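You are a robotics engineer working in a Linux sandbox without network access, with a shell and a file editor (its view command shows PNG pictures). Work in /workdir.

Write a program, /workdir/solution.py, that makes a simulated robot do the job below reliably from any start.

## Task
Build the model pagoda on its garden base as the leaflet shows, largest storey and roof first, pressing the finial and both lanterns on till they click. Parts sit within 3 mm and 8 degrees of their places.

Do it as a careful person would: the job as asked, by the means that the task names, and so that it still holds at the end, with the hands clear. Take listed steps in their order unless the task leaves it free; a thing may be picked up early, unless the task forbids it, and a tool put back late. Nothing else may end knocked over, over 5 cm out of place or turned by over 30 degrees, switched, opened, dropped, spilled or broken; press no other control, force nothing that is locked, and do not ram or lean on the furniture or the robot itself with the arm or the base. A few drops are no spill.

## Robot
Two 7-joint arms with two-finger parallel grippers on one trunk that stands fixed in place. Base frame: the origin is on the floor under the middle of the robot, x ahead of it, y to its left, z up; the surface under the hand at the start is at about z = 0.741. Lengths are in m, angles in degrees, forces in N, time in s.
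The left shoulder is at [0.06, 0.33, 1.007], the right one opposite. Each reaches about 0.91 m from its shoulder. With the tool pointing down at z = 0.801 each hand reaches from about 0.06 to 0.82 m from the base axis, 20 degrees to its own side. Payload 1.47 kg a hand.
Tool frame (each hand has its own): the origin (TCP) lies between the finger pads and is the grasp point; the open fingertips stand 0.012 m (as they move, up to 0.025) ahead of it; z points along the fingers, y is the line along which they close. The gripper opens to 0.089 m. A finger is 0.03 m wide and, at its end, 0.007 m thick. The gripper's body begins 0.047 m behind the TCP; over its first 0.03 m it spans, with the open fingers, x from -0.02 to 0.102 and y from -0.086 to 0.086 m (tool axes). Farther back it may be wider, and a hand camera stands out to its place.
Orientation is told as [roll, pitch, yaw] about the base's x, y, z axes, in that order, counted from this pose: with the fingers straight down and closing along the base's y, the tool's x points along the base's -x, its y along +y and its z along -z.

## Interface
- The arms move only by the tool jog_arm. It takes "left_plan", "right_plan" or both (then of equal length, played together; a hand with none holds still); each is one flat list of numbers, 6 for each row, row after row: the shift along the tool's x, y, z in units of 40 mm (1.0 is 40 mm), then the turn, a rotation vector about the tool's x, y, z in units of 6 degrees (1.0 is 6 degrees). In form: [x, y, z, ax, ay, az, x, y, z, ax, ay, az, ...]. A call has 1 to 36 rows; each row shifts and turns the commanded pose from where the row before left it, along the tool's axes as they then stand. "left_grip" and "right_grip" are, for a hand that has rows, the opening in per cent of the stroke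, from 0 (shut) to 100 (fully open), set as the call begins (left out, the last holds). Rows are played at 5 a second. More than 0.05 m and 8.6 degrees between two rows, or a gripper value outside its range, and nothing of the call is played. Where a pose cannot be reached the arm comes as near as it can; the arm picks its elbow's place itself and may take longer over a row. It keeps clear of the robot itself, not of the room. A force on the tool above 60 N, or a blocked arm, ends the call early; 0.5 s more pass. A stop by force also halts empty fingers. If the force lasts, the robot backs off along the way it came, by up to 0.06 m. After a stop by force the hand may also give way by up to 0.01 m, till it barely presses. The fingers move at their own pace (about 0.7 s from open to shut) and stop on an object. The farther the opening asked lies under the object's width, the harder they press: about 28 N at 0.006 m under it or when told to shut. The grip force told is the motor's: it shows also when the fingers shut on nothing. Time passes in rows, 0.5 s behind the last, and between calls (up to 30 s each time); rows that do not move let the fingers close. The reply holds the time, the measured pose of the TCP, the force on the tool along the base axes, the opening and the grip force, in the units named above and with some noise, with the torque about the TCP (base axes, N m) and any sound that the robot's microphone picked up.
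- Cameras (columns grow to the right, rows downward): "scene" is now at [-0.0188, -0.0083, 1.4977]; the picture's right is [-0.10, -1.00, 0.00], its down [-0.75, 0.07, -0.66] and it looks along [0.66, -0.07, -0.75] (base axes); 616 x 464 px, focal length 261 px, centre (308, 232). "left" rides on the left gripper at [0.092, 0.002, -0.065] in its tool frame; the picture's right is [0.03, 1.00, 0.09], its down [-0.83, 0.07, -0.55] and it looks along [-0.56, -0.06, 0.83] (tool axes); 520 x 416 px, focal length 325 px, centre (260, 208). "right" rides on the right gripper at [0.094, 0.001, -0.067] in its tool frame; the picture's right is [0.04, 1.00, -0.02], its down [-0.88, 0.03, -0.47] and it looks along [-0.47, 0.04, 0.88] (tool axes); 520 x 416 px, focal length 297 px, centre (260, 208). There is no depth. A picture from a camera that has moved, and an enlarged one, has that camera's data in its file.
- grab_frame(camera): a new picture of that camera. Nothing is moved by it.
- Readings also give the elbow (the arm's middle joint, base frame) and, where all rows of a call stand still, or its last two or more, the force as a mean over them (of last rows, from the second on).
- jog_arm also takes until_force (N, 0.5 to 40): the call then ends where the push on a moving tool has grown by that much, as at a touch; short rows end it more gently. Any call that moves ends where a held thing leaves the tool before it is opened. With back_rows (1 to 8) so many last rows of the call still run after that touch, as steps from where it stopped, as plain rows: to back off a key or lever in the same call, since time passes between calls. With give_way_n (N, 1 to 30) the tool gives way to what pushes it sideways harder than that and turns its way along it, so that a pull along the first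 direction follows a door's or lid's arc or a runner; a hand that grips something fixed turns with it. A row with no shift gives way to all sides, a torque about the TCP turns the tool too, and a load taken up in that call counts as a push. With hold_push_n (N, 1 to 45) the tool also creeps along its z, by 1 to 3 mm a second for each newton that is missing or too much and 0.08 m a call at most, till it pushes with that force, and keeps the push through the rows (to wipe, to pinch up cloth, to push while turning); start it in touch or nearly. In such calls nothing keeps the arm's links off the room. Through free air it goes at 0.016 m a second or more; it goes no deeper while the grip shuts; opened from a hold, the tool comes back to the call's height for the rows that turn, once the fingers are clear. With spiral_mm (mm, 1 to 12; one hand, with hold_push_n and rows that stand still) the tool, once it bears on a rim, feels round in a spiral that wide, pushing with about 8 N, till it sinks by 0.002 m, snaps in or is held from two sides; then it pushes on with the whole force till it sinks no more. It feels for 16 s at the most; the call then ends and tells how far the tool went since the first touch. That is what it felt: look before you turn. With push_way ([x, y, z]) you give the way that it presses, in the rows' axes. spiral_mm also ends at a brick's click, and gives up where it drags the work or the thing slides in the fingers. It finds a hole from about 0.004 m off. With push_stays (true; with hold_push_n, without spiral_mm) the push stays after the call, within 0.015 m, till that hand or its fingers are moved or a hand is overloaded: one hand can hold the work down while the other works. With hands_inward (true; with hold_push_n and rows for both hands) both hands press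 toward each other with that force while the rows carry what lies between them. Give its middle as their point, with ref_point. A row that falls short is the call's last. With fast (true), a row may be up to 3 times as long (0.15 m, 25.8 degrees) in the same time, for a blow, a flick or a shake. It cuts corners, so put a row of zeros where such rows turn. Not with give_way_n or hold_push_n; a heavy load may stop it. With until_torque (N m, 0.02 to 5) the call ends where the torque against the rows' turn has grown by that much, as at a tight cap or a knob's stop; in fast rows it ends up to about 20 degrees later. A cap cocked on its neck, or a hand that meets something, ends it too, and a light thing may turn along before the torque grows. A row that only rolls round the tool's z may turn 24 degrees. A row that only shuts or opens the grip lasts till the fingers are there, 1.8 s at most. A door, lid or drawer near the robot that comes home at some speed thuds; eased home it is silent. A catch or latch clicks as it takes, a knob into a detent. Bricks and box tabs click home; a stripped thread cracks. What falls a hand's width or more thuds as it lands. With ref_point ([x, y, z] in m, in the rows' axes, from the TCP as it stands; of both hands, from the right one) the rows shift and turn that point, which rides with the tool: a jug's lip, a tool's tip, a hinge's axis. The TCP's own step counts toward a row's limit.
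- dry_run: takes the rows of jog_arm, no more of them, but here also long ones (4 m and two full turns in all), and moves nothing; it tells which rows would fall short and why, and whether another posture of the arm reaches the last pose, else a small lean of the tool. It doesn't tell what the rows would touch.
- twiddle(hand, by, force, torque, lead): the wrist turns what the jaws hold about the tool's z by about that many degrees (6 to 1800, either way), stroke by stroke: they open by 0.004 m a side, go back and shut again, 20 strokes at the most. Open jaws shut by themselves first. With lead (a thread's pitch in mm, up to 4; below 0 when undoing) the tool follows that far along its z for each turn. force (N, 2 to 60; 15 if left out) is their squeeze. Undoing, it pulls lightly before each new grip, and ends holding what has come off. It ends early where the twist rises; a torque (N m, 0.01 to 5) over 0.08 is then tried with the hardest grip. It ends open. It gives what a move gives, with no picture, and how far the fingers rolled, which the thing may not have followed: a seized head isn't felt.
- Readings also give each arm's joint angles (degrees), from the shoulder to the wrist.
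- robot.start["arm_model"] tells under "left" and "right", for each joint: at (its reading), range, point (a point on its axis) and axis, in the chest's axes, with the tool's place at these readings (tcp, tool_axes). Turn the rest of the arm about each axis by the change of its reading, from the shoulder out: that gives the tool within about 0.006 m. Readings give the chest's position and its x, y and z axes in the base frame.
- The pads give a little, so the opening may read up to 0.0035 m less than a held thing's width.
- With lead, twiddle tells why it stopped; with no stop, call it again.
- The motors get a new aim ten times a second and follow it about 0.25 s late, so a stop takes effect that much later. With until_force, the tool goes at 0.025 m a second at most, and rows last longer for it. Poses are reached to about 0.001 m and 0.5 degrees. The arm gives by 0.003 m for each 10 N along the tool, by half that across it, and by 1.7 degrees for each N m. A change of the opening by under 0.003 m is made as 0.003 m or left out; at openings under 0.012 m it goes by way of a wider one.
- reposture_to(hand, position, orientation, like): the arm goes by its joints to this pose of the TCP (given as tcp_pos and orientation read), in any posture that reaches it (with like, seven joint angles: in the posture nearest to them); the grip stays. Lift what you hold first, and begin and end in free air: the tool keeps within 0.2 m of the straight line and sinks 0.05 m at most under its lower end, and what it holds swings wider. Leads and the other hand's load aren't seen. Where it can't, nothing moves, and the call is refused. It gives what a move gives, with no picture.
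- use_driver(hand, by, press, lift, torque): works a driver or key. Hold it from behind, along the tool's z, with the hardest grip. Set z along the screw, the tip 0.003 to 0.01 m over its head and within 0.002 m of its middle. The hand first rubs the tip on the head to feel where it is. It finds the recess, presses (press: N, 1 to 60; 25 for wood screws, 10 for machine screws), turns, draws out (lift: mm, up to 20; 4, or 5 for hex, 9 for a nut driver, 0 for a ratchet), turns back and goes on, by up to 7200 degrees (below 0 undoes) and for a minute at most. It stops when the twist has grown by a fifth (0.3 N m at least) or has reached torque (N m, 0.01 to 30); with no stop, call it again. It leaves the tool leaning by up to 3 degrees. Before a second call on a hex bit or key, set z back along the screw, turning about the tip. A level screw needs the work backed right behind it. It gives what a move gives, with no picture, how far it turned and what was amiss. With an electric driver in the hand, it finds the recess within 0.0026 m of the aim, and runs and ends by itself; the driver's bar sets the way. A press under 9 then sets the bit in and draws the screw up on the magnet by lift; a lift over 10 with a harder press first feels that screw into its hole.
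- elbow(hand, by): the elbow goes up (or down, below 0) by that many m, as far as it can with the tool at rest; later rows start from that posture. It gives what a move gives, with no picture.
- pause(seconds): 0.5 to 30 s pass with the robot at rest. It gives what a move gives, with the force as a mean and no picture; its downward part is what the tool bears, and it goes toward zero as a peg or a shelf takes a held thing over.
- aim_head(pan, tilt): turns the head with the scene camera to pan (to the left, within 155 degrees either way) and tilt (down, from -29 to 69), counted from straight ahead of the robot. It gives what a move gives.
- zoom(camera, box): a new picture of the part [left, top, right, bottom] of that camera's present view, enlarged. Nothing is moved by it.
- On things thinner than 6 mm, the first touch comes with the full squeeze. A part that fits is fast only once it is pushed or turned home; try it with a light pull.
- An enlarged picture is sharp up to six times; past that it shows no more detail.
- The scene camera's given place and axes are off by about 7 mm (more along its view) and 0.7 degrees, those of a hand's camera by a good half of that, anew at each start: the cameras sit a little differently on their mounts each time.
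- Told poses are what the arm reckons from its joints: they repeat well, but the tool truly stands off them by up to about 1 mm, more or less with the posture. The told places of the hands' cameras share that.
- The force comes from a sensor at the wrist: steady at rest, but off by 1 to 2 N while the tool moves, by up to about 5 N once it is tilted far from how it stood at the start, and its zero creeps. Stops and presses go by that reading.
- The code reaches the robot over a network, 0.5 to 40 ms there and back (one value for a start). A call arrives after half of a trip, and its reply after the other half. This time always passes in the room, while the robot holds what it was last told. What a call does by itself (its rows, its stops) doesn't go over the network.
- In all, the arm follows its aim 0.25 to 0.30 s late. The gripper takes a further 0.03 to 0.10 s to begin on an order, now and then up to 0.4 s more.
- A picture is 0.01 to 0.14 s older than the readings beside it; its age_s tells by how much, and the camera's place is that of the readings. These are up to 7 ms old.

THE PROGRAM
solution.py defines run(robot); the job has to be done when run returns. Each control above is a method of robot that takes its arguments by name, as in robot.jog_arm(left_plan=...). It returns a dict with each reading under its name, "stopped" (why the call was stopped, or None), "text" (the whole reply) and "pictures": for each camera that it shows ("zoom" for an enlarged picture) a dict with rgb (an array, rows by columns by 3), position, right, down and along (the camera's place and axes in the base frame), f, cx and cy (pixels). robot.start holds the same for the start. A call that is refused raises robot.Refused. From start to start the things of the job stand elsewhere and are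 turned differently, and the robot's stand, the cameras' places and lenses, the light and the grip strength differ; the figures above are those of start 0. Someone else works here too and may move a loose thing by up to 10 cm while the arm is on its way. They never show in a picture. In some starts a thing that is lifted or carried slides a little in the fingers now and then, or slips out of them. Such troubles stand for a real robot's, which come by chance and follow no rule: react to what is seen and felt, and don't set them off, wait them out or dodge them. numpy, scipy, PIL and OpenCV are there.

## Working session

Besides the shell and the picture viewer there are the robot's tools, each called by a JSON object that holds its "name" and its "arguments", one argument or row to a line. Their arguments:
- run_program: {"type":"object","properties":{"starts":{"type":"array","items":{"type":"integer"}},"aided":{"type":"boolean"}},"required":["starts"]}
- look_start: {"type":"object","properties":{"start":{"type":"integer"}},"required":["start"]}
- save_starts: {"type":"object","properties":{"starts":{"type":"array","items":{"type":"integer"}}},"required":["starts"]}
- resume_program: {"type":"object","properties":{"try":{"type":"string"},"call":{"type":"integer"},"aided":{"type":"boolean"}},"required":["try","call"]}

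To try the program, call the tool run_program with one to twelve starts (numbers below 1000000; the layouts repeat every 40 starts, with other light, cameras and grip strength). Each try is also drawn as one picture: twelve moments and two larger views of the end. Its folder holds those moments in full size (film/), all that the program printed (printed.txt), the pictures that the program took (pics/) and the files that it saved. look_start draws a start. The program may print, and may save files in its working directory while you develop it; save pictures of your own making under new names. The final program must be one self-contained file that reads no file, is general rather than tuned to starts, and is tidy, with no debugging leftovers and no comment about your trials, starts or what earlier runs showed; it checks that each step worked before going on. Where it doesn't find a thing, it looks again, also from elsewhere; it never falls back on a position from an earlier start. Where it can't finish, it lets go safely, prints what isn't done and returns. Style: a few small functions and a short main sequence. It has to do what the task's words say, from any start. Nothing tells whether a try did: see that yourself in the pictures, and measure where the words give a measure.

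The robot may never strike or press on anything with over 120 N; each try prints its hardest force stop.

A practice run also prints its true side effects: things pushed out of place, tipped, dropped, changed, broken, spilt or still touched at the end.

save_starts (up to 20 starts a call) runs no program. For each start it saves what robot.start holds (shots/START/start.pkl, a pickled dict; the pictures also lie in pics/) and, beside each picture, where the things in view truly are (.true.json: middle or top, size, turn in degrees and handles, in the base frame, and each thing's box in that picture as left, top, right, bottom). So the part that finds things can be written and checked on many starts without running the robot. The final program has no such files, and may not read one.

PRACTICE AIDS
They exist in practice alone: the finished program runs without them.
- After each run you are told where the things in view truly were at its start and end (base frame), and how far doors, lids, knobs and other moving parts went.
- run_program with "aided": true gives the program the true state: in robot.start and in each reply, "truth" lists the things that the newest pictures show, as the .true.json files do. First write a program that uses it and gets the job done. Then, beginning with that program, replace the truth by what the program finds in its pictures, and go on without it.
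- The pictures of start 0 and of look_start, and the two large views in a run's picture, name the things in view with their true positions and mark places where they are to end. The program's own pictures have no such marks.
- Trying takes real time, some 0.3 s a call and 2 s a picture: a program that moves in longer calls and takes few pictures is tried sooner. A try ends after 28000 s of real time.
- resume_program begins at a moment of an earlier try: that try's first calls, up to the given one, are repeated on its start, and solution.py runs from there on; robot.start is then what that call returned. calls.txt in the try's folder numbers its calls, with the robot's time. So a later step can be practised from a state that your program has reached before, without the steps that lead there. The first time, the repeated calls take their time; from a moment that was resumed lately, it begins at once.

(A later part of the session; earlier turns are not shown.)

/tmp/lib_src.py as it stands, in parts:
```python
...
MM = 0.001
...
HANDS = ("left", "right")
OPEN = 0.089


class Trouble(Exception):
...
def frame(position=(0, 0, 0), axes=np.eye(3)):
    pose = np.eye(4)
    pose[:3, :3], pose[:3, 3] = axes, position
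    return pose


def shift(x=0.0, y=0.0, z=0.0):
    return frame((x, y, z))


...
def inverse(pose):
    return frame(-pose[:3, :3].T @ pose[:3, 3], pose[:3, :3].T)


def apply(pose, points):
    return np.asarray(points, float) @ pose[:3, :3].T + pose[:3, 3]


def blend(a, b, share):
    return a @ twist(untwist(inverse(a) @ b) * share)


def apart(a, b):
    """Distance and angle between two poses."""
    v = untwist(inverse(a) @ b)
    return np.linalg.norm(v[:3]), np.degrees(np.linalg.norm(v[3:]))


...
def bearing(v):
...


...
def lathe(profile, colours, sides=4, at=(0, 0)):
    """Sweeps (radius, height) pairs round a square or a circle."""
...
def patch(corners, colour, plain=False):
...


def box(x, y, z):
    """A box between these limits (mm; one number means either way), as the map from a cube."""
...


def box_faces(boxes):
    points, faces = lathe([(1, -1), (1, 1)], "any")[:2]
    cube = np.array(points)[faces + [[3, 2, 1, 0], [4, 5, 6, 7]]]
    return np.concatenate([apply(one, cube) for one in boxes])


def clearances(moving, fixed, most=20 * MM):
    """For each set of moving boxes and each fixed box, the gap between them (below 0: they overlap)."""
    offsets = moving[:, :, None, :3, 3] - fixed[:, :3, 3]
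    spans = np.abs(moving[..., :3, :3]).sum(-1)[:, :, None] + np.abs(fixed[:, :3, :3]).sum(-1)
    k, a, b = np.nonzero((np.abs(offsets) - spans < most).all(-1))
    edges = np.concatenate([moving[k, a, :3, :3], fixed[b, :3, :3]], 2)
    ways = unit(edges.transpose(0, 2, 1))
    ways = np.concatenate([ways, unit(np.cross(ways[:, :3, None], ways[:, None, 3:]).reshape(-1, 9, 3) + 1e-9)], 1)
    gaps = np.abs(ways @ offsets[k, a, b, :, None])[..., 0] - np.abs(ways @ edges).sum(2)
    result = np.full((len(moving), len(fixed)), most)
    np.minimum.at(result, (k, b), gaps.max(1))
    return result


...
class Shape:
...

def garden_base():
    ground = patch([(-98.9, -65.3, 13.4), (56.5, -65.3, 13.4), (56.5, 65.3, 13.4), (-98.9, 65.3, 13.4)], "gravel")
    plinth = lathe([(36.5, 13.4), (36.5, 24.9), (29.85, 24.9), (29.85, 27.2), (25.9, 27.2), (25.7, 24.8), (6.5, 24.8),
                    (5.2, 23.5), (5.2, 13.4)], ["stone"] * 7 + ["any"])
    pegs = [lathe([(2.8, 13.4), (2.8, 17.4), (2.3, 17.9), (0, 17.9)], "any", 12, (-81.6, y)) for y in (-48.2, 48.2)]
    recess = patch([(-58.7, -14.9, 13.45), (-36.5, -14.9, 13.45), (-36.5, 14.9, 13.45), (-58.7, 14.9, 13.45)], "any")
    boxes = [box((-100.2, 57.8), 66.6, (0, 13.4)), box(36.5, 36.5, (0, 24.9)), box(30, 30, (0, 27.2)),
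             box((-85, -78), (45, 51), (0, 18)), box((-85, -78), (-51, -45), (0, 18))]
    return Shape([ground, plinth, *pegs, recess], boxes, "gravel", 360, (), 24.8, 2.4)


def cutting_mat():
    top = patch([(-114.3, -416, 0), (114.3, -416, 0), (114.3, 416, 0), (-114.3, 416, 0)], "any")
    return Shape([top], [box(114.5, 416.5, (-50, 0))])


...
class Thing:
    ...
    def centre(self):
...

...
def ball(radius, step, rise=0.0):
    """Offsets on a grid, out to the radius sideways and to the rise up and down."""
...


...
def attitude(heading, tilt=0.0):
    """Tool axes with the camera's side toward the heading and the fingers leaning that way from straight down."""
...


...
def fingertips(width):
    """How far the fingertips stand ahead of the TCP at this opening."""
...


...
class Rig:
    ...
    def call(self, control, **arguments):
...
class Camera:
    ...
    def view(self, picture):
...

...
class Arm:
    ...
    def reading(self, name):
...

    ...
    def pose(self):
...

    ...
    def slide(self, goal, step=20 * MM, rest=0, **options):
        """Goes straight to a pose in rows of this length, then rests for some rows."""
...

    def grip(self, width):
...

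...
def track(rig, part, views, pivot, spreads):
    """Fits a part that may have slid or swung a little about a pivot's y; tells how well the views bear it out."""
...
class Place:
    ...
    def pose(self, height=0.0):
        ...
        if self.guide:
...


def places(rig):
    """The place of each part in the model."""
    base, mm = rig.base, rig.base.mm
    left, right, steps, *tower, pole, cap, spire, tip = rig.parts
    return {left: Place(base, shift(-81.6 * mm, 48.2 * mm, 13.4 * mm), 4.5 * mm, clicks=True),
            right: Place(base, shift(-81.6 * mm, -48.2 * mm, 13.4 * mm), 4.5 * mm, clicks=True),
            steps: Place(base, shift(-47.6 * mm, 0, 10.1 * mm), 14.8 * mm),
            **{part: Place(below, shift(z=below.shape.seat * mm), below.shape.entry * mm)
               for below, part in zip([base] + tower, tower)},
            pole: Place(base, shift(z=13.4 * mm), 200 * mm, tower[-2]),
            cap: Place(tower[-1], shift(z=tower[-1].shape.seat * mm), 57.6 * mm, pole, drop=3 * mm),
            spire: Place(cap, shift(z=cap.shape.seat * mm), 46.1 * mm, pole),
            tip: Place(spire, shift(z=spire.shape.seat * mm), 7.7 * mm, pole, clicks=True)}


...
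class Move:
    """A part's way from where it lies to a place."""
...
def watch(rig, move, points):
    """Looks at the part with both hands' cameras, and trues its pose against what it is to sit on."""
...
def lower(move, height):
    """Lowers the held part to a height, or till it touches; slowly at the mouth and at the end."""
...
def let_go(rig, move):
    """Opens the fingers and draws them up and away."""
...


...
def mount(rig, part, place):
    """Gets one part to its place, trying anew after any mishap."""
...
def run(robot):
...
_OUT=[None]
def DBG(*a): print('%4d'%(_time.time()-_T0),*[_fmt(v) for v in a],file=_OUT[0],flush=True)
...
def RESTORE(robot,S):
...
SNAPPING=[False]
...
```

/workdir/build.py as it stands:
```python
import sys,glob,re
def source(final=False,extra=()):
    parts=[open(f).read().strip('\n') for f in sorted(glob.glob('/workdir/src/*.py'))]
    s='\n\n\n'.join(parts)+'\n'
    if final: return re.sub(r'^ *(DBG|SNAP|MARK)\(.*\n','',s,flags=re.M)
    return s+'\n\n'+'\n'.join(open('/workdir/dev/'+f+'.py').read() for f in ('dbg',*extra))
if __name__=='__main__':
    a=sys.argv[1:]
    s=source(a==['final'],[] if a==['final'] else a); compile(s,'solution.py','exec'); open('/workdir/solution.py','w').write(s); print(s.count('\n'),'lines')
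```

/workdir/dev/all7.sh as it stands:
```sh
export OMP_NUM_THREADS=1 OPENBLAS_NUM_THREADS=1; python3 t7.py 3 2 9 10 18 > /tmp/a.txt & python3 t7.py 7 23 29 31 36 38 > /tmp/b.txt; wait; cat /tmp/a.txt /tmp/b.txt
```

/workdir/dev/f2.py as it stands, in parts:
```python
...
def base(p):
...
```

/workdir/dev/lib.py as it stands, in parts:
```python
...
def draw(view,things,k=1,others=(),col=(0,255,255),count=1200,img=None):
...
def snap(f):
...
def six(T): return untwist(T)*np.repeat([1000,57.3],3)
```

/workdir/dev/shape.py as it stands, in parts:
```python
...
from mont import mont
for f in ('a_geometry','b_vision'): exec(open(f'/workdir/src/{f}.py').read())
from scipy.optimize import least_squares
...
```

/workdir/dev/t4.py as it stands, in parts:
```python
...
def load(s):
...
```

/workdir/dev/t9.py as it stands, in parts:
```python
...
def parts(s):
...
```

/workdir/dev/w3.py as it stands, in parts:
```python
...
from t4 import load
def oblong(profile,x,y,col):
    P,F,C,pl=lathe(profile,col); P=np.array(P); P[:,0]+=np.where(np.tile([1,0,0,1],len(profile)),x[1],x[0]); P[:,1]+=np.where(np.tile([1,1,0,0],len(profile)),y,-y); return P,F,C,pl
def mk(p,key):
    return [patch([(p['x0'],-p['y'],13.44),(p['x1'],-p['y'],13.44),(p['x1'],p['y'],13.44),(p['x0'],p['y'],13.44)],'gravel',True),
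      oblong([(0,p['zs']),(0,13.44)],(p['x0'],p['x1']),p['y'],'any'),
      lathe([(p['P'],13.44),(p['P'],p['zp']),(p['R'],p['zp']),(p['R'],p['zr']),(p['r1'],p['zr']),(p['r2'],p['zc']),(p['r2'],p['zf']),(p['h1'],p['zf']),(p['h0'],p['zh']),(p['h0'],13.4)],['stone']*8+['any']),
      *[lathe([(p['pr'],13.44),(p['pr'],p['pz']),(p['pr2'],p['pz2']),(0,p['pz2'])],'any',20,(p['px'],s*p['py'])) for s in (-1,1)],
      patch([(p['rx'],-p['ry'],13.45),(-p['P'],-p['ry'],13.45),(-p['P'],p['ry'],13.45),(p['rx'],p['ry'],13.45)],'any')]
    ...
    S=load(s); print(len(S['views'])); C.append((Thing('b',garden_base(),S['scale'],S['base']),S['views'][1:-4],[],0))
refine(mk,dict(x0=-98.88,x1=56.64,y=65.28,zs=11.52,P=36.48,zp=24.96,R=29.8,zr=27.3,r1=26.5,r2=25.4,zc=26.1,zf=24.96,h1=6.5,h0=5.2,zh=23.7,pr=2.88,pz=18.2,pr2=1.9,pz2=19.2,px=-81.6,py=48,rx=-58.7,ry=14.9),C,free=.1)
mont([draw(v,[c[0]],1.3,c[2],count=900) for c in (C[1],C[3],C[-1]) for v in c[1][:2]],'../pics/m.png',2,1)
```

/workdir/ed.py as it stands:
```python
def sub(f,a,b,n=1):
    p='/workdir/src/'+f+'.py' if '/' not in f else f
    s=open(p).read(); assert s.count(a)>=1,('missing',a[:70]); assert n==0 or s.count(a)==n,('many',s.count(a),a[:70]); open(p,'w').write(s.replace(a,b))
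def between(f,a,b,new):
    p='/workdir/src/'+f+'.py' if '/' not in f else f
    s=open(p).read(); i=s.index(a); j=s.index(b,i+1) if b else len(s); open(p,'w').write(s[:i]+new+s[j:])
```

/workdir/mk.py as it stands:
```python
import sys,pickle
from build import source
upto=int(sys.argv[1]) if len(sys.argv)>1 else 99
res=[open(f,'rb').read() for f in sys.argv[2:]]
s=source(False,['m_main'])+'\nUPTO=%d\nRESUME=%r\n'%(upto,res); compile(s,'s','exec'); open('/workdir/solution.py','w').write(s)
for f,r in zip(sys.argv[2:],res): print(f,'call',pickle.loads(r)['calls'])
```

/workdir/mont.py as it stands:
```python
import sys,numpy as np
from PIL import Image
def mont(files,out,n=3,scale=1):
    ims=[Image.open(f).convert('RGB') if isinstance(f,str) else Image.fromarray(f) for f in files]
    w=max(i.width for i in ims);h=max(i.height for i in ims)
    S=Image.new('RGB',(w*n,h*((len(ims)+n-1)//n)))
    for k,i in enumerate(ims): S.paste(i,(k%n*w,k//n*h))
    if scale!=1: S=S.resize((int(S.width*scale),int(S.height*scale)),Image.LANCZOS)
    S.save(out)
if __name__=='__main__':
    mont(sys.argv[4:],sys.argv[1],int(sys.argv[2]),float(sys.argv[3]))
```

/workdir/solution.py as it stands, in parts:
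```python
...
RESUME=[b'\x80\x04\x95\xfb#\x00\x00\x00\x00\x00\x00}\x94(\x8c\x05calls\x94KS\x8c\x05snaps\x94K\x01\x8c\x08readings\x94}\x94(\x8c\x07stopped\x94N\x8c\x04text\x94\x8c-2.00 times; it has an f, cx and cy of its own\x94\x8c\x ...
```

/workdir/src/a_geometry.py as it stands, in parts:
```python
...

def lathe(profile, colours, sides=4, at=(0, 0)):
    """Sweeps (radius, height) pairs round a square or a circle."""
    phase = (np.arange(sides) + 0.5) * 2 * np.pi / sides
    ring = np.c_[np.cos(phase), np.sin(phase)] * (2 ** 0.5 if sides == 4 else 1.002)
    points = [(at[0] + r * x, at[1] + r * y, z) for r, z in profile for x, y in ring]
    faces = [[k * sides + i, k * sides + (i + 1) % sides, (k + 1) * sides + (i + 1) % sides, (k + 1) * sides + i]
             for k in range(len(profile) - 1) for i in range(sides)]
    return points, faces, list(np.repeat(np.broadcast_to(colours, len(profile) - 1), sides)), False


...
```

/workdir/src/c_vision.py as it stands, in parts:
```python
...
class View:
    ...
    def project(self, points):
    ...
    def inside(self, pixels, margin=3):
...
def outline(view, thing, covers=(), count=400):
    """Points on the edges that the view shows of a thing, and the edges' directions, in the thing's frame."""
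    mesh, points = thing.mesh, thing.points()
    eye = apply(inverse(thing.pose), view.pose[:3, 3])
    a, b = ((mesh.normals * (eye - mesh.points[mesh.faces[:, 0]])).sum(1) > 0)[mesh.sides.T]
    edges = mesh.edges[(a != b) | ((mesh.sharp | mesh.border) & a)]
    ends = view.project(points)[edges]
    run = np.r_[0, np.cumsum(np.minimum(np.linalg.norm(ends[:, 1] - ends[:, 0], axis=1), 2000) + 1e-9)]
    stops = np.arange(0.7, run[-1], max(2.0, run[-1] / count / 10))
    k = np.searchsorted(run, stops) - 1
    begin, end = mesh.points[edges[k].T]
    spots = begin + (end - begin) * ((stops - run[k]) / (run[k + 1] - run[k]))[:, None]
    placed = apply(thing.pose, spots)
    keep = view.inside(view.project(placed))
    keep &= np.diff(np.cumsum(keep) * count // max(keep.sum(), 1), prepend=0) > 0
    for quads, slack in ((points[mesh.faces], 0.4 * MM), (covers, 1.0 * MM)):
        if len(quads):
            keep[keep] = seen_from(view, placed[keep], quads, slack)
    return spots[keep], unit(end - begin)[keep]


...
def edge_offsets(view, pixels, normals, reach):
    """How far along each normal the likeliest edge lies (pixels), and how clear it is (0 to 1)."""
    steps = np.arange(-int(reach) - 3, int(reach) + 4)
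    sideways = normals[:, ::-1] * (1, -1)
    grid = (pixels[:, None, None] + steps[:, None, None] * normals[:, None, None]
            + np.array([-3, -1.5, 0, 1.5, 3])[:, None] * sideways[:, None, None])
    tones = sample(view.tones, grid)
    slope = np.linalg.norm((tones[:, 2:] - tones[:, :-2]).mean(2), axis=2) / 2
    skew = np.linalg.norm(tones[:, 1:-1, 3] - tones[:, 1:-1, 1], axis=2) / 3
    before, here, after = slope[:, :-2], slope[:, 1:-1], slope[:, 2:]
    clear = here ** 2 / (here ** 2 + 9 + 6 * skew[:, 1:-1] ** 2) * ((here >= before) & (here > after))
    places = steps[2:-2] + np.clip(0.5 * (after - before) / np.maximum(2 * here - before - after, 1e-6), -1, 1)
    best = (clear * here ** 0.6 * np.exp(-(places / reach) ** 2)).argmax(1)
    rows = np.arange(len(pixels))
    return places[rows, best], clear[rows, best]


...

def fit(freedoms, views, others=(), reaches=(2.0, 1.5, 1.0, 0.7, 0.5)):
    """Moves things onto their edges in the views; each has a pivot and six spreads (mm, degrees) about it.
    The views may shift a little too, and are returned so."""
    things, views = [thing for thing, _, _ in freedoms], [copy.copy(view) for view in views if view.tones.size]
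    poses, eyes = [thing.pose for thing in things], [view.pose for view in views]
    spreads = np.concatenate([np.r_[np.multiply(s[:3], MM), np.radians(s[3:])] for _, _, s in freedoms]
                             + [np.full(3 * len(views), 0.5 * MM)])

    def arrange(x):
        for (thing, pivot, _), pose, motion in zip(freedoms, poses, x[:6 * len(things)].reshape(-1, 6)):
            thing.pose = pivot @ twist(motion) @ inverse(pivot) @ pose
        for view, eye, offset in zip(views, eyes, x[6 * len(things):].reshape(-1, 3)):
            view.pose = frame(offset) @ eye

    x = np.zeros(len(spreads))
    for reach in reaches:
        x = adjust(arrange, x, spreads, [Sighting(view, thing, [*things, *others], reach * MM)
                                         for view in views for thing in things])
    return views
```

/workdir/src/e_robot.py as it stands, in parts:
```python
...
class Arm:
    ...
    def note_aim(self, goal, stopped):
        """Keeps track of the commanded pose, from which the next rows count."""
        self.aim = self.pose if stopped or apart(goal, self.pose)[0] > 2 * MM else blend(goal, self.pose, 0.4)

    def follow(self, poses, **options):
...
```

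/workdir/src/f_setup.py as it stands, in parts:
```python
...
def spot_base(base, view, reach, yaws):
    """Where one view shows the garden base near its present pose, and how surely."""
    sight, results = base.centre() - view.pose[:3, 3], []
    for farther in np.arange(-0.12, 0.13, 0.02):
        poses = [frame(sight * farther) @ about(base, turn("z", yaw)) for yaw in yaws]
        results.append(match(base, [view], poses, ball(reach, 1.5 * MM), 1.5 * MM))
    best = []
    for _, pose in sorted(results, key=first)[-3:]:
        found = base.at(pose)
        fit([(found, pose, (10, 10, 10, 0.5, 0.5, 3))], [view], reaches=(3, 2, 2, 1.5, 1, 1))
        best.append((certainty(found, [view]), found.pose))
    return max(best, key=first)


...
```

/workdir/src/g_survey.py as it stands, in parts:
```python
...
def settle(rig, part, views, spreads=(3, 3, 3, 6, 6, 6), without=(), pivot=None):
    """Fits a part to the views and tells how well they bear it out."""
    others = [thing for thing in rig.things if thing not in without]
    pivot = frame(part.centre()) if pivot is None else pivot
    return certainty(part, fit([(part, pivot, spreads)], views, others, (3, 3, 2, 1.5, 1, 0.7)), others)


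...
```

View /workdir/pics/m.png

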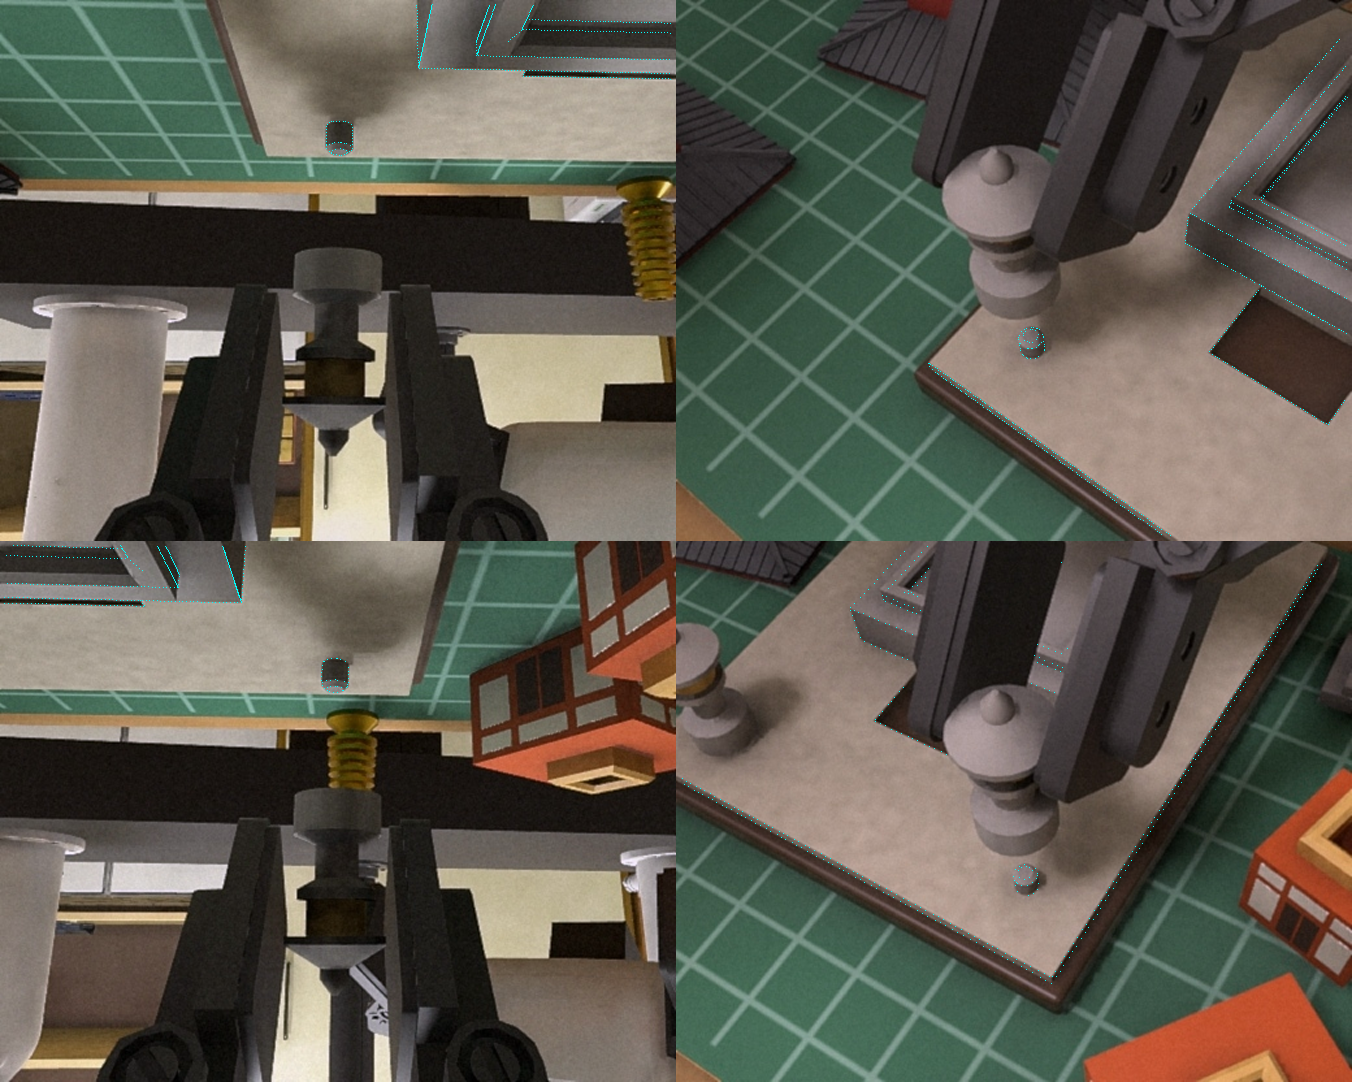

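```bash
cd /workdir && python3 - <<'E'
from ed import *
between('b_shapes',"def garden_base():","def cutting_mat",'''def garden_base():
    corners = ((56.64, 65.25), (-98.85, 65.25), (-98.85, -65.25), (56.64, -65.25))
    ground = ([(x, y, z) for z in (10.1, 13.44) for x, y in corners], CUBE[:5], ["any"] * 4 + ["gravel"], False)
    plinth = lathe([(36.46, 13.44), (36.46, 24.96), (29.74, 24.96), (29.74, 26.9), (26.5, 26.9), (25.3, 25.7),
                    (25.3, 24.96), (6.5, 24.96), (5.24, 23.75), (5.24, 13.44)], ["stone"] * 8 + ["any"])
    pegs = [lathe([(2.82, 13.44), (2.82, 18.25), (1.8, 19.2), (0, 19.2)], "any", 16, (-81.55, y)) for y in (-48, 48)]
    recess = patch([(-58.65, -14.9, 13.5), (-36.5, -14.9, 13.5), (-36.5, 14.9, 13.5), (-58.65, 14.9, 13.5)], "any")
    boxes = [box((-100.8, 58.6), 67.2, (0, 13.44)), box(36.5, 36.5, (0, 25)), box(30, 30, (0, 26.9)),
             box((-85, -78), (45, 51), (0, 19.2)), box((-85, -78), (-51, -45), (0, 19.2))]
    return Shape([ground, plinth, *pegs, recess], boxes, "gravel", 360, (), 24.96, 2)


''')
between('a_geometry',"def box_faces","def clearances",'''def box_faces(boxes):
    cube = np.array(lathe([(1, -1), (1, 1)], "any")[0])[CUBE]
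    return np.concatenate([apply(one, cube) for one in boxes])


''')
sub('a_geometry',"OPEN = 0.089\n","OPEN = 0.089\nCUBE = [[0, 1, 5, 4], [1, 2, 6, 5], [2, 3, 7, 6], [3, 0, 4, 7], [4, 5, 6, 7], [3, 2, 1, 0]]\n")
sub('i_plan',"shift(-81.6 * mm, 48.2 * mm, 13.4 * mm), 4.5 * mm","shift(-81.55 * mm, 48 * mm, 13.44 * mm), 5.8 * mm")
sub('i_plan',"shift(-81.6 * mm, -48.2 * mm, 13.4 * mm), 4.5 * mm","shift(-81.55 * mm, -48 * mm, 13.44 * mm), 5.8 * mm")
E
cd dev; cat > w1.py <<'E'
from lib import *
for k in (4,5,6,10,11,12,13,14,15,16):
    rig,V=snap('017_start3/s%03d'%k); part=rig.parts[k>8]; arm=rig.arms[0]
    for v,a in zip(V,rig.arms): v.pose=a.pose@a.mount@a.camera.correction
    sp=(2, 0.5, 2, 1.5, 4, 1.5); track(rig,part,V,arm.pose,sp)
    W=fit([(rig.base, rig.base.pose, (0.05, 0.05, 0.05, 0.01, 0.01, 0.02)),(part,arm.pose,sp)],V,rig.things)
    print(k,'hold',six(inverse(arm.pose)@part.pose)[:3],*[(w.pose-v.pose)[:3,3]*1000 for v,w in zip(V,W)])
E
python3 w1.py
```

```text
4 hold [ 6.237  0.597 42.288] [-0.46  -0.684  0.375] [-0.766  0.289 -0.084]
5 hold [ 6.709  0.499 42.588] [-0.334 -0.485 -0.2  ] [-0.91   0.269 -0.002]
6 hold [ 6.51   0.284 42.467] [-0.4   -0.282  0.04 ] [-0.816  0.295 -0.049]
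10 hold [ 6.857  1.01  39.907] [-0.015 -1.162  0.389] [ 0.031 -0.527 -0.149]
11 hold [ 7.613  1.097 40.175] [ 0.389 -1.322 -0.274] [ 0.083 -0.586 -0.185]
12 hold [ 6.549  0.88  40.715] [-0.317 -1.17   0.005] [-0.887 -0.618 -0.277]
13 hold [ 6.803  1.085 40.601] [-0.195 -1.395 -0.058] [-0.982 -0.598 -0.248]
14 hold [ 7.714  1.074 39.986] [ 0.671 -1.28  -0.202] [ 0.094 -0.505 -0.251]
15 hold [ 6.66   0.82  40.524] [-0.293 -1.116  0.071] [-0.975 -0.549 -0.244]
16 hold [ 7.692  0.943 39.947] [ 0.152 -1.132 -0.198] [ 0.095 -0.474 -0.203]
```

```bash
cd /workdir && python3 - <<'E'
from ed import *
sub('c_vision','''    best = (clear * here ** 0.6 * np.exp(-(places / reach) ** 2)).argmax(1)
    rows = np.arange(len(pixels))
''','''    rows, shifts = np.arange(len(pixels)), ball(reach, max(1, reach / 10))[:, :2]
    votes = cv2.GaussianBlur(clear, (5, 1), 1)[rows, np.round(shifts @ normals.T).astype(int) - steps[2]].sum(1)
    common = normals @ shifts[(votes * np.exp(-0.15 * (shifts ** 2).sum(1) / reach ** 2)).argmax()]
    best = (clear * here ** 0.4 / (1 + ((places - common[:, None]) / (1 + 0.3 * reach)) ** 2) ** 2).argmax(1)
''')
sub('c_vision','"""How far along each normal the likeliest edge lies (pixels), and how clear it is (0 to 1)."""','"""How far along each normal an edge lies that agrees with the others (pixels), and how clear it is (0 to 1)."""')
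E
cd dev; python3 w1.py; bash all7.sh
```

```text
4 hold [ 6.231  0.592 42.291] [-0.462 -0.684  0.374] [-0.766  0.292 -0.084]
5 hold [ 6.706  0.498 42.589] [-0.32  -0.483 -0.201] [-0.911  0.274 -0.005]
6 hold [ 6.502  0.288 42.463] [-0.393 -0.283  0.047] [-0.817  0.295 -0.048]
10 hold [ 6.327  0.912 40.697] [-0.585  0.953  0.182] [-0.97  -0.594 -0.243]
11 hold [ 7.398  0.831 41.161] [ 0.288  0.17  -0.817] [-0.974 -0.612 -0.275]
12 hold [ 7.146  0.623 40.997] [-0.323  0.391 -0.579] [-0.901 -0.598 -0.241]
13 hold [ 8.635  0.027 41.544] [ 0.396 -0.176 -1.998] [-0.996 -0.552 -0.223]
14 hold [ 7.279  0.819 40.837] [ 0.239 -0.017 -0.512] [-0.982 -0.549 -0.257]
15 hold [ 8.401 -0.13  41.439] [ 0.242 -0.005 -1.783] [-0.995 -0.52  -0.2  ]
16 hold [ 6.838  0.931 40.62 ] [-0.279 -1.164 -0.105] [-0.97  -0.565 -0.243]
3 37 [] 
     len 51 rin 51 str 52 st1 53 ro1 54 st2 56 ro2 60 st3 50 ro3 59 st4 50 ro4 53 st5 46 ro5 47 pir 34 spk 48 rie 44 fil 40
2 27 [] 
     len 52 rin 47 str 54 st1 50 ro1 63 st2 51 ro2 55 st3 65 ro3 61 st4 48 ro4 52 st5 56 ro5 48 pir 32 spk 53 rie 54 fil 49
9 35 [] finl:3
     len 55 rin 51 str 53 st1 55 ro1 65 st2 60 ro2 52 st3 51 ro3 57 st4 47 ro4 59 st5 50 ro5 49 pir 38 spk 49 rie 51 fil 39
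10 34 [] 
     len 56 rin 52 str 57 st1 57 ro1 58 st2 46 ro2 54 st3 51 ro3 50 st4 47 ro4 45 st5 47 ro5 52 pir 35 spk 50 rie 44 fil 46
18 29 [] sto2:4
     len 57 rin 50 str 56 st1 50 ro1 59 st2 44 ro2 57 st3 45 ro3 57 st4 50 ro4 58 st5 55 ro5 56 pir 41 spk 52 rie 54 fil 44
7 42 [] 
     len 56 rin 49 str 54 st1 49 ro1 60 st2 50 ro2 57 st3 41 ro3 53 st4 47 ro4 53 st5 50 ro5 53 pir 48 spk 55 rie 53 fil 44
23 58 [] sto2:3
     len 57 rin 48 str 49 st1 50 ro1 60 st2 40 ro2 59 st3 44 ro3 62 st4 40 ro4 53 st5 54 ro5 53 pir 34 spk 52 rie 56 fil 45
29 34 [] 
     len 55 rin 52 str 54 st1 49 ro1 60 st2 60 ro2 56 st3 64 ro3 59 st4 48 ro4 55 st5 51 ro5 52 pir 38 spk 54 rie 38 fil 47
31 34 [] rign:4
     len 54 rin 36 str 56 st1 50 ro1 57 st2 49 ro2 55 st3 59 ro3 60 st4 50 ro4 48 st5 54 ro5 47 pir 30 spk 54 rie 55 fil 48
36 34 [] pilr:10 roo5:4
     len 55 rin 49 str 59 st1 54 ro1 63 st2 53 ro2 55 st3 52 ro3 42 st4 48 ro4 48 st5 54 ro5 55 pir 31 spk 52 rie 48 fil 48
38 53 [] 
     len 54 rin 52 str 54 st1 53 ro1 56 st2 54 ro2 58 st3 48 ro3 51 st4 48 ro4 53 st5 56 ro5 47 pir 38 spk 55 rie 32 fil 46
```

```bash
cd /workdir/dev; cat > w2.py <<'E'
from lib import *
ims=[]
for k in (10,13):
    rig,V=snap('017_start3/s%03d'%k); part=rig.parts[k>8]; arm=rig.arms[0]
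    for v,a in zip(V,rig.arms): v.pose=a.pose@a.mount@a.camera.correction
    sp=(2, 0.5, 2, 1.5, 4, 1.5); track(rig,part,V,arm.pose,sp); ims.append(draw(V[0],[rig.base,part],1.4,rig.things,count=400))
    W=fit([(rig.base, rig.base.pose, (0.05, 0.05, 0.05, 0.01, 0.01, 0.02)),(part,arm.pose,sp)],V,rig.things)
    ims.append(draw(W[0],[rig.base,part],1.4,rig.things,count=400))
mont(ims,'../pics/m.png',2,1)
E
python3 w2.py
```

```text
(no output)
```

View /workdir/pics/m.png

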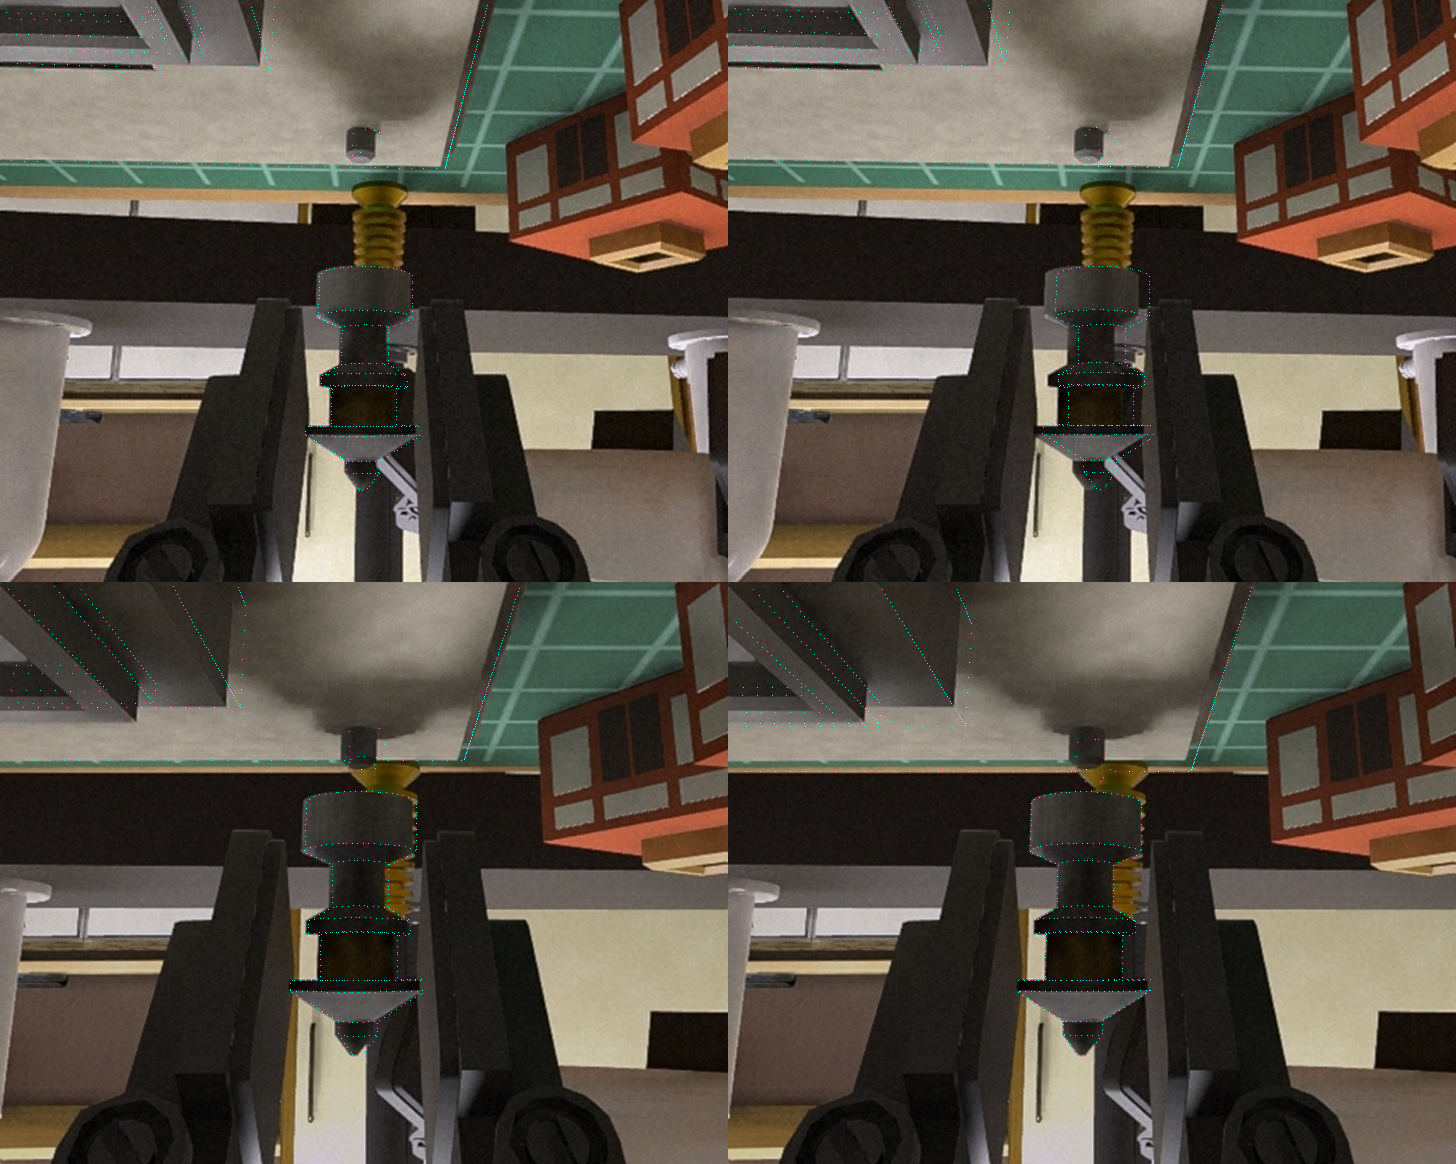

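```bash
cd /workdir && python3 - <<'E'
from ed import *
sub('c_vision','''    keep = view.inside(view.project(placed))
    keep &= np.diff(np.cumsum(keep) * count // max(keep.sum(), 1), prepend=0) > 0
''','''    pixels = view.project(placed)
    keep = view.inside(pixels)
    strides = np.linalg.norm(pixels - np.roll(pixels, 1, 0), axis=1).clip(0, spacing) * keep
    keep &= np.diff(np.cumsum(strides) // max(1.9, strides.sum() / count), prepend=0) > 0
''')
sub('c_vision','''    stops = np.arange(0.7, run[-1], max(2.0, run[-1] / count / 10))
''','''    spacing = max(2.0, run[-1] / count / 10)
    stops = np.arange(0.7, run[-1], spacing)
''')
sub('c_vision',"reaches=(2.0, 1.5, 1.0, 0.7, 0.5)","reaches=(3, 3, 2, 1.5, 1, 0.7, 0.5)")
sub('g_survey',"views, others, (3, 3, 2, 1.5, 1, 0.7)), others)","views, others), others)")
sub('f_setup',", [view], reaches=(3, 2, 2, 1.5, 1, 1))",", [view])")
sub('c_vision',", reaches=(3, 3, 2, 1.5, 1, 0.7, 0.5)","")
sub('c_vision',"for reach in reaches:","for reach in (3, 3, 2, 1.5, 1, 0.7, 0.5):")
sub('a_geometry',"CUBE = [[0, 1, 5, 4], [1, 2, 6, 5], [2, 3, 7, 6], [3, 0, 4, 7], [4, 5, 6, 7], [3, 2, 1, 0]]\n","")
between('a_geometry',"def box_faces","def clearances",'''def box_faces(boxes):
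    points, faces = lathe([(1, -1), (1, 1)], "any")[:2]
    cube = np.array(points)[faces + [[3, 2, 1, 0], [4, 5, 6, 7]]]
    return np.concatenate([apply(one, cube) for one in boxes])


''')
sub('a_geometry','''def lathe(profile, colours, sides=4, at=(0, 0)):
    """Sweeps (radius, height) pairs round a square or a circle."""''','''def lathe(profile, colours, sides=4, at=(0, 0), stretch=0.0):
    """Sweeps (radius, height) pairs round a square or a circle, which may be stretched along x."""''')
sub('a_geometry',"(at[0] + r * x, at[1]","(at[0] + r * x + stretch * np.sign(x), at[1]")
between('b_shapes',"    corners = ((56.64","    plinth = ",'''    rounding = [(67 + 2 * np.cos(a), 8.1 + 2 * np.sin(a)) for a in np.radians([0, 30, 60, 90])]
    ground = lathe([(69, 1), *rounding, (65.25, 10.1), (65.25, 13.44), (0, 13.44)], ["any"] * 6 + ["gravel"],
                   at=(-21.1, 0), stretch=12.5)
''')
between('/workdir/dev/w3.py',"def oblong","      lathe([(p['P']",'''def mk(p,key):
    rounding = [(p['w']-p['c'] + p['c'] * np.cos(a), p['zs']-p['c'] + p['c'] * np.sin(a)) for a in np.radians([0, 30, 60, 90])]
    return [lathe([(p['w'],p['zb']),*rounding,(p['y'],p['zs']),(p['y'],13.44),(0,13.44)],["any"] * 6 + ["gravel"],at=(p['xm'],0),stretch=p['st']),
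''')
sub('/workdir/dev/w3.py',"x0=-98.88,x1=56.64,y=65.28,zs=11.52","xm=-21.1,st=12.5,w=69,c=2,zb=1,y=65.28,zs=10.1")
E
cd dev; python3 w3.py
```

```text
6
4
xm=-21.11 st=12.40 w=68.91 c=2.14 zb=1.48 y=65.26 zs=10.03 P=36.40 zp=25.01 R=29.69 zr=26.87 r1=26.47 r2=25.03 zc=25.95 zf=25.15 h1=6.42 h0=5.29 zh=23.71 pr=2.82 pz=18.25 pr2=1.76 pz2=19.23 px=-81.41 py=47.99 rx=-58.60 ry=14.92 | clear 0.79 miss 0.15
```

View /workdir/pics/m.png

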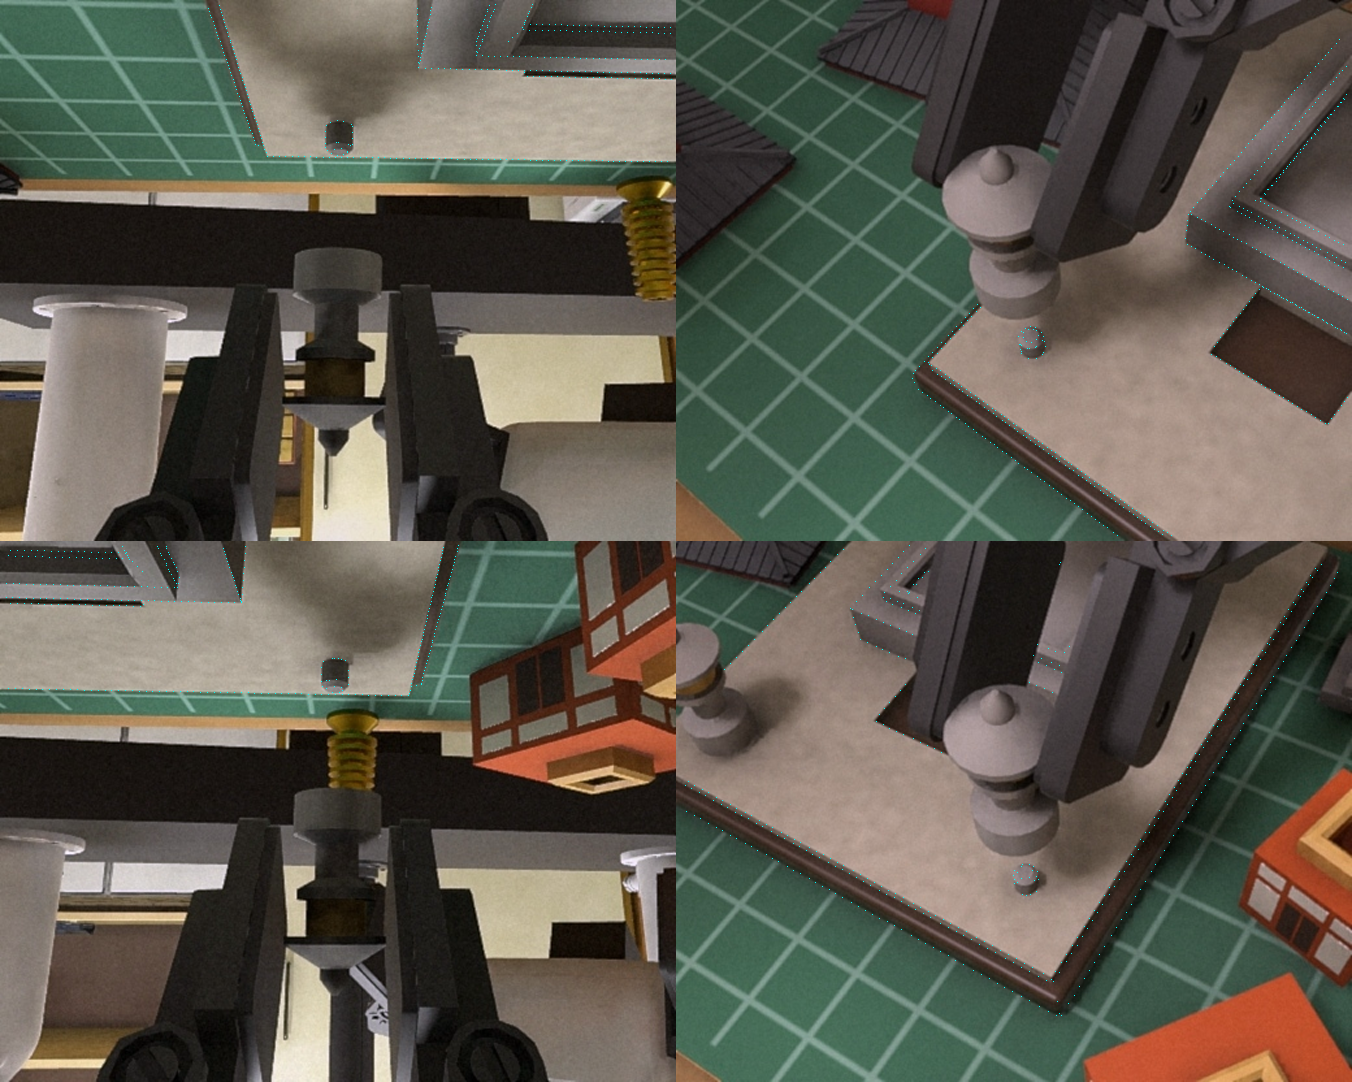

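```bash
cd /workdir && python3 - <<'E'
from ed import *
sub('b_shapes',"(67 + 2 * np.cos(a), 8.1 + 2 * np.sin(a))","(66.8 + 2.1 * np.cos(a), 8 + 2.1 * np.sin(a))")
sub('b_shapes',"[(69, 1),","[(68.9, 1.5),")
sub('b_shapes',"stretch=12.5","stretch=12.45")
sub('b_shapes',"box((-100.8, 58.6), 67.2,","box((-102.5, 60.3), 69,")
sub('b_shapes',"-81.55","-81.5")
sub('i_plan',"-81.55","-81.5",2)
E
cd dev; python3 w1.py
```

```text
4 hold [ 6.235  0.596 42.259] [-0.388 -0.67   0.41 ] [-0.737  0.312 -0.107]
5 hold [ 6.716  0.465 42.561] [-0.276 -0.461 -0.178] [-0.873  0.312 -0.019]
6 hold [ 6.508  0.256 42.429] [-0.319 -0.262  0.071] [-0.782  0.334 -0.059]
10 hold [ 6.213  1.014 40.633] [-0.188 -1.191  0.288] [-0.947 -0.632 -0.243]
11 hold [ 6.573  1.1   40.718] [-0.09  -1.364  0.036] [-0.94  -0.559 -0.291]
12 hold [ 6.544  0.838 40.68 ] [-0.148 -1.137  0.052] [-0.853 -0.545 -0.312]
13 hold [ 6.793  1.064 40.567] [-0.107 -1.386 -0.02 ] [-0.937 -0.526 -0.309]
14 hold [ 6.588  1.113 40.476] [-0.087 -1.396  0.192] [-0.942 -0.513 -0.288]
15 hold [ 6.627  0.809 40.495] [-0.181 -1.099  0.122] [-0.926 -0.47  -0.329]
16 hold [ 6.784  0.91  40.571] [-0.133 -1.135 -0.022] [-0.931 -0.483 -0.293]
```

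```bash
cd /workdir && python3 - <<'E'
from ed import *
sub('e_robot','''        self.aim = self.pose if stopped or apart(goal, self.pose)[0] > 2 * MM else blend(goal, self.pose, 0.4)
''','''        pushing = np.linalg.norm(self.reading("contact_force") - force) > 1.5 or apart(self.aim, before)[0] > 2 * MM
''') if 0 else 0
E
tail -22 runs/016_start10/calls.txt; python3 -c "
import pickle
print(pickle.load(open('runs/016_start10/s005_watch_leftlantern.pkl','rb'))['state']['calls'])"; grep -n "aim" dev/e*.py | head -20
```

```text
104 121.0 s pause
105 121.0 s grab_frame
106 121.0 s grab_frame
107 121.0 s zoom
108 121.0 s zoom
109 122.3 s jog_arm
110 123.6 s jog_arm
111 123.6 s grab_frame
112 123.6 s grab_frame
113 123.6 s zoom
114 123.6 s zoom
115 126.0 s jog_arm
116 128.5 s jog_arm
117 131.6 s jog_arm
118 135.6 s jog_arm
119 137.5 s jog_arm
120 139.5 s jog_arm
121 139.5 s grab_frame
122 139.5 s grab_frame
123 139.5 s zoom
124 139.5 s zoom
125 142.5 s aim_head
114
dev/e3.py:7:    def aim(h,pt,head,tilt,dist):
dev/e3.py:12:        p=aim('left',[.66,.2,.77],head,tilt,d)
dev/e3.py:18:        p=aim('right',[.65,-.25,.8],head,tilt,d)
dev/e3.py:22:        p=aim('right',B,head,tilt,d)
```

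```bash
cd /workdir && cat > dev/m_exp.py <<'E'
def run(robot):
    import traceback
    _OUT[0]=open('dbg.txt','w'); SNAPPING[0]=True
    rig=RESTORE(robot,_pickle.loads(RESUME[0])); arm=rig.arms[1]; part=rig.parts[0]; place=places(rig)[part]
    Arm.note_aim=lambda s,g,st: setattr(s,'aim',s.pose if st else g)
    try:
        arm.load,arm.hold=part,inverse(arm.pose)@part.pose
        move=Move(0,part,arm,inverse(arm.hold),.0202,place)
        lower(move,0); let_go(rig,move); arm.grip(0)
        watch(rig,move,part.centre()+np.array([[-.02],[.02]]))
        top=part.top(); T=frame(top)@attitude(bearing(arm.pose[:3,0]))@shift(0,.0035,-fingertips(0))
        def log(n): DBG(n,(arm.pose-T)[:3,3]*1000,arm.reading('orientation'),arm.reading('contact_force'),rig.readings['text'].split('head pan')[1][18:].replace('\n',' | '))
        arm.slide(shift(z=.005)@T,.004); log('above')
        arm.slide(shift(z=-.005)@T,.001,until_force=2); log('touch')
        watch(rig,move,part.centre()+np.array([[-.02],[.02]]))
        for f in (5,10,15,20,25,30,40):
            arm.slide(arm.aim,rest=6,hold_push_n=f); log('push %d'%f)
        watch(rig,move,part.centre()+np.array([[-.02],[.02]]))
        arm.slide(shift(z=.03)@arm.aim,.005); log('up'); arm.aim=arm.pose
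        arm.slide(shift(z=.005)@T,.004); arm.slide(T,.002); log('at')
        for k in range(6): arm.slide(shift(z=-.003)@arm.aim,.002); log('step')
        arm.slide(shift(z=.005)@T,.004); arm.slide(T,.002); log('at')
        for k in range(8):
            e=(T-arm.pose)[:2,3]+arm.reading('contact_force')[:2]*.0002
            arm.slide(shift(*e,-.003)@arm.aim,.002); log('corr')
            if arm.reading('contact_force')[2]>38: break
        arm.slide(shift(z=.005)@T,.004); log('up')
        watch(rig,move,part.centre()+np.array([[-.02],[.02]]))
    except Exception: DBG(traceback.format_exc()[-900:])
    rig.call('aim_head',pan=150,tilt=0)
E
sed -i "s/s=source(False,\['m_main'\])/import os\ns=source(False,['m_main']+os.environ.get('X','').split())/" mk.py; X=m_exp python3 mk.py 99 runs/016_start10/s005_watch_leftlantern.pkl 2>&1 | tail -1; python3 - <<'E'
from ed import *
sub('/workdir/mk.py',"res=[open(f,'rb').read() for f in sys.argv[2:]]","res=[pickle.dumps(d.get('state',d)) for f in sys.argv[2:] for d in [pickle.load(open(f,'rb'))]]")
E
X=m_exp python3 mk.py 99 runs/016_start10/s005_watch_leftlantern.pkl
```

```text
KeyError: 'calls'
runs/016_start10/s005_watch_leftlantern.pkl call 114
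```

{"name": "resume_program", "arguments": {
  "try": "016_start10",
  "call": 114,
  "aided": true
}}

```text
start 10: the program ran to its end; ended at 174 s after 50 calls; force stops 0; side effects: the hand isn't clear of pg lantern1; picture: runs/018_start10/film.png
truly, at the start (base frame, m): pagoda storey middle [0.576, -0.215, 0.776], turned 110.0 degrees; pagoda roof middle [0.695, 0.243, 0.767], turned -173.0 degrees; pagoda storey middle [0.607, -0.401, 0.773], turned 22.0 degrees; pagoda roof middle [0.697, 0.114, 0.767], turned -89.0 degrees; pagoda storey middle [0.597, -0.141, 0.773], turned -40.0 degrees; pagoda roof middle [0.575, 0.263, 0.767], turned -96.0 degrees; pagoda storey middle [0.583, -0.299, 0.773], turned 17.0 degrees; pagoda roof middle [0.579, 0.151, 0.767], turned 156.0 degrees; pagoda storey middle [0.649, -0.159, 0.773], turned -100.0 degrees; pagoda roof middle [0.735, 0.355, 0.767], turned -99.0 degrees; heart pillar middle [0.743, -0.41, 0.889], turned 60.0 degrees; spire block middle [0.684, -0.208, 0.763], turned -168.0 degrees; ringed spire middle [0.531, -0.19, 0.769], turned -77.0 degrees; stone stair middle [0.671, -0.402, 0.764], turned -172.0 degrees; stone lantern middle [0.738, -0.265, 0.776], turned -146.0 degrees; stone lantern middle [0.714, -0.374, 0.766], turned -103.0 degrees
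truly, at the end (base frame, m): pagoda storey middle [0.577, -0.214, 0.776], turned 110.0 degrees; pagoda roof middle [0.696, 0.244, 0.767], turned -173.0 degrees; pagoda storey middle [0.608, -0.4, 0.773], turned 22.0 degrees; pagoda roof middle [0.698, 0.115, 0.767], turned -89.0 degrees; pagoda storey middle [0.597, -0.14, 0.773], turned -40.0 degrees; pagoda roof middle [0.576, 0.263, 0.767], turned -96.0 degrees; pagoda storey middle [0.583, -0.299, 0.773], turned 17.0 degrees; pagoda roof middle [0.58, 0.152, 0.767], turned 156.0 degrees; pagoda storey middle [0.65, -0.158, 0.773], turned -100.0 degrees; heart pillar middle [0.744, -0.41, 0.889], turned 60.0 degrees; spire block middle [0.684, -0.208, 0.763], turned -168.0 degrees; ringed spire middle [0.531, -0.19, 0.769], turned -77.0 degrees; stone stair middle [0.671, -0.402, 0.764], turned -172.0 degrees; spire finial middle [0.654, -0.369, 0.769], turned -167.0 degrees; stone lantern middle [0.61, 0.025, 0.789], turned -164.0 degrees; stone lantern middle [0.715, -0.374, 0.767], turned -104.0 degrees
```

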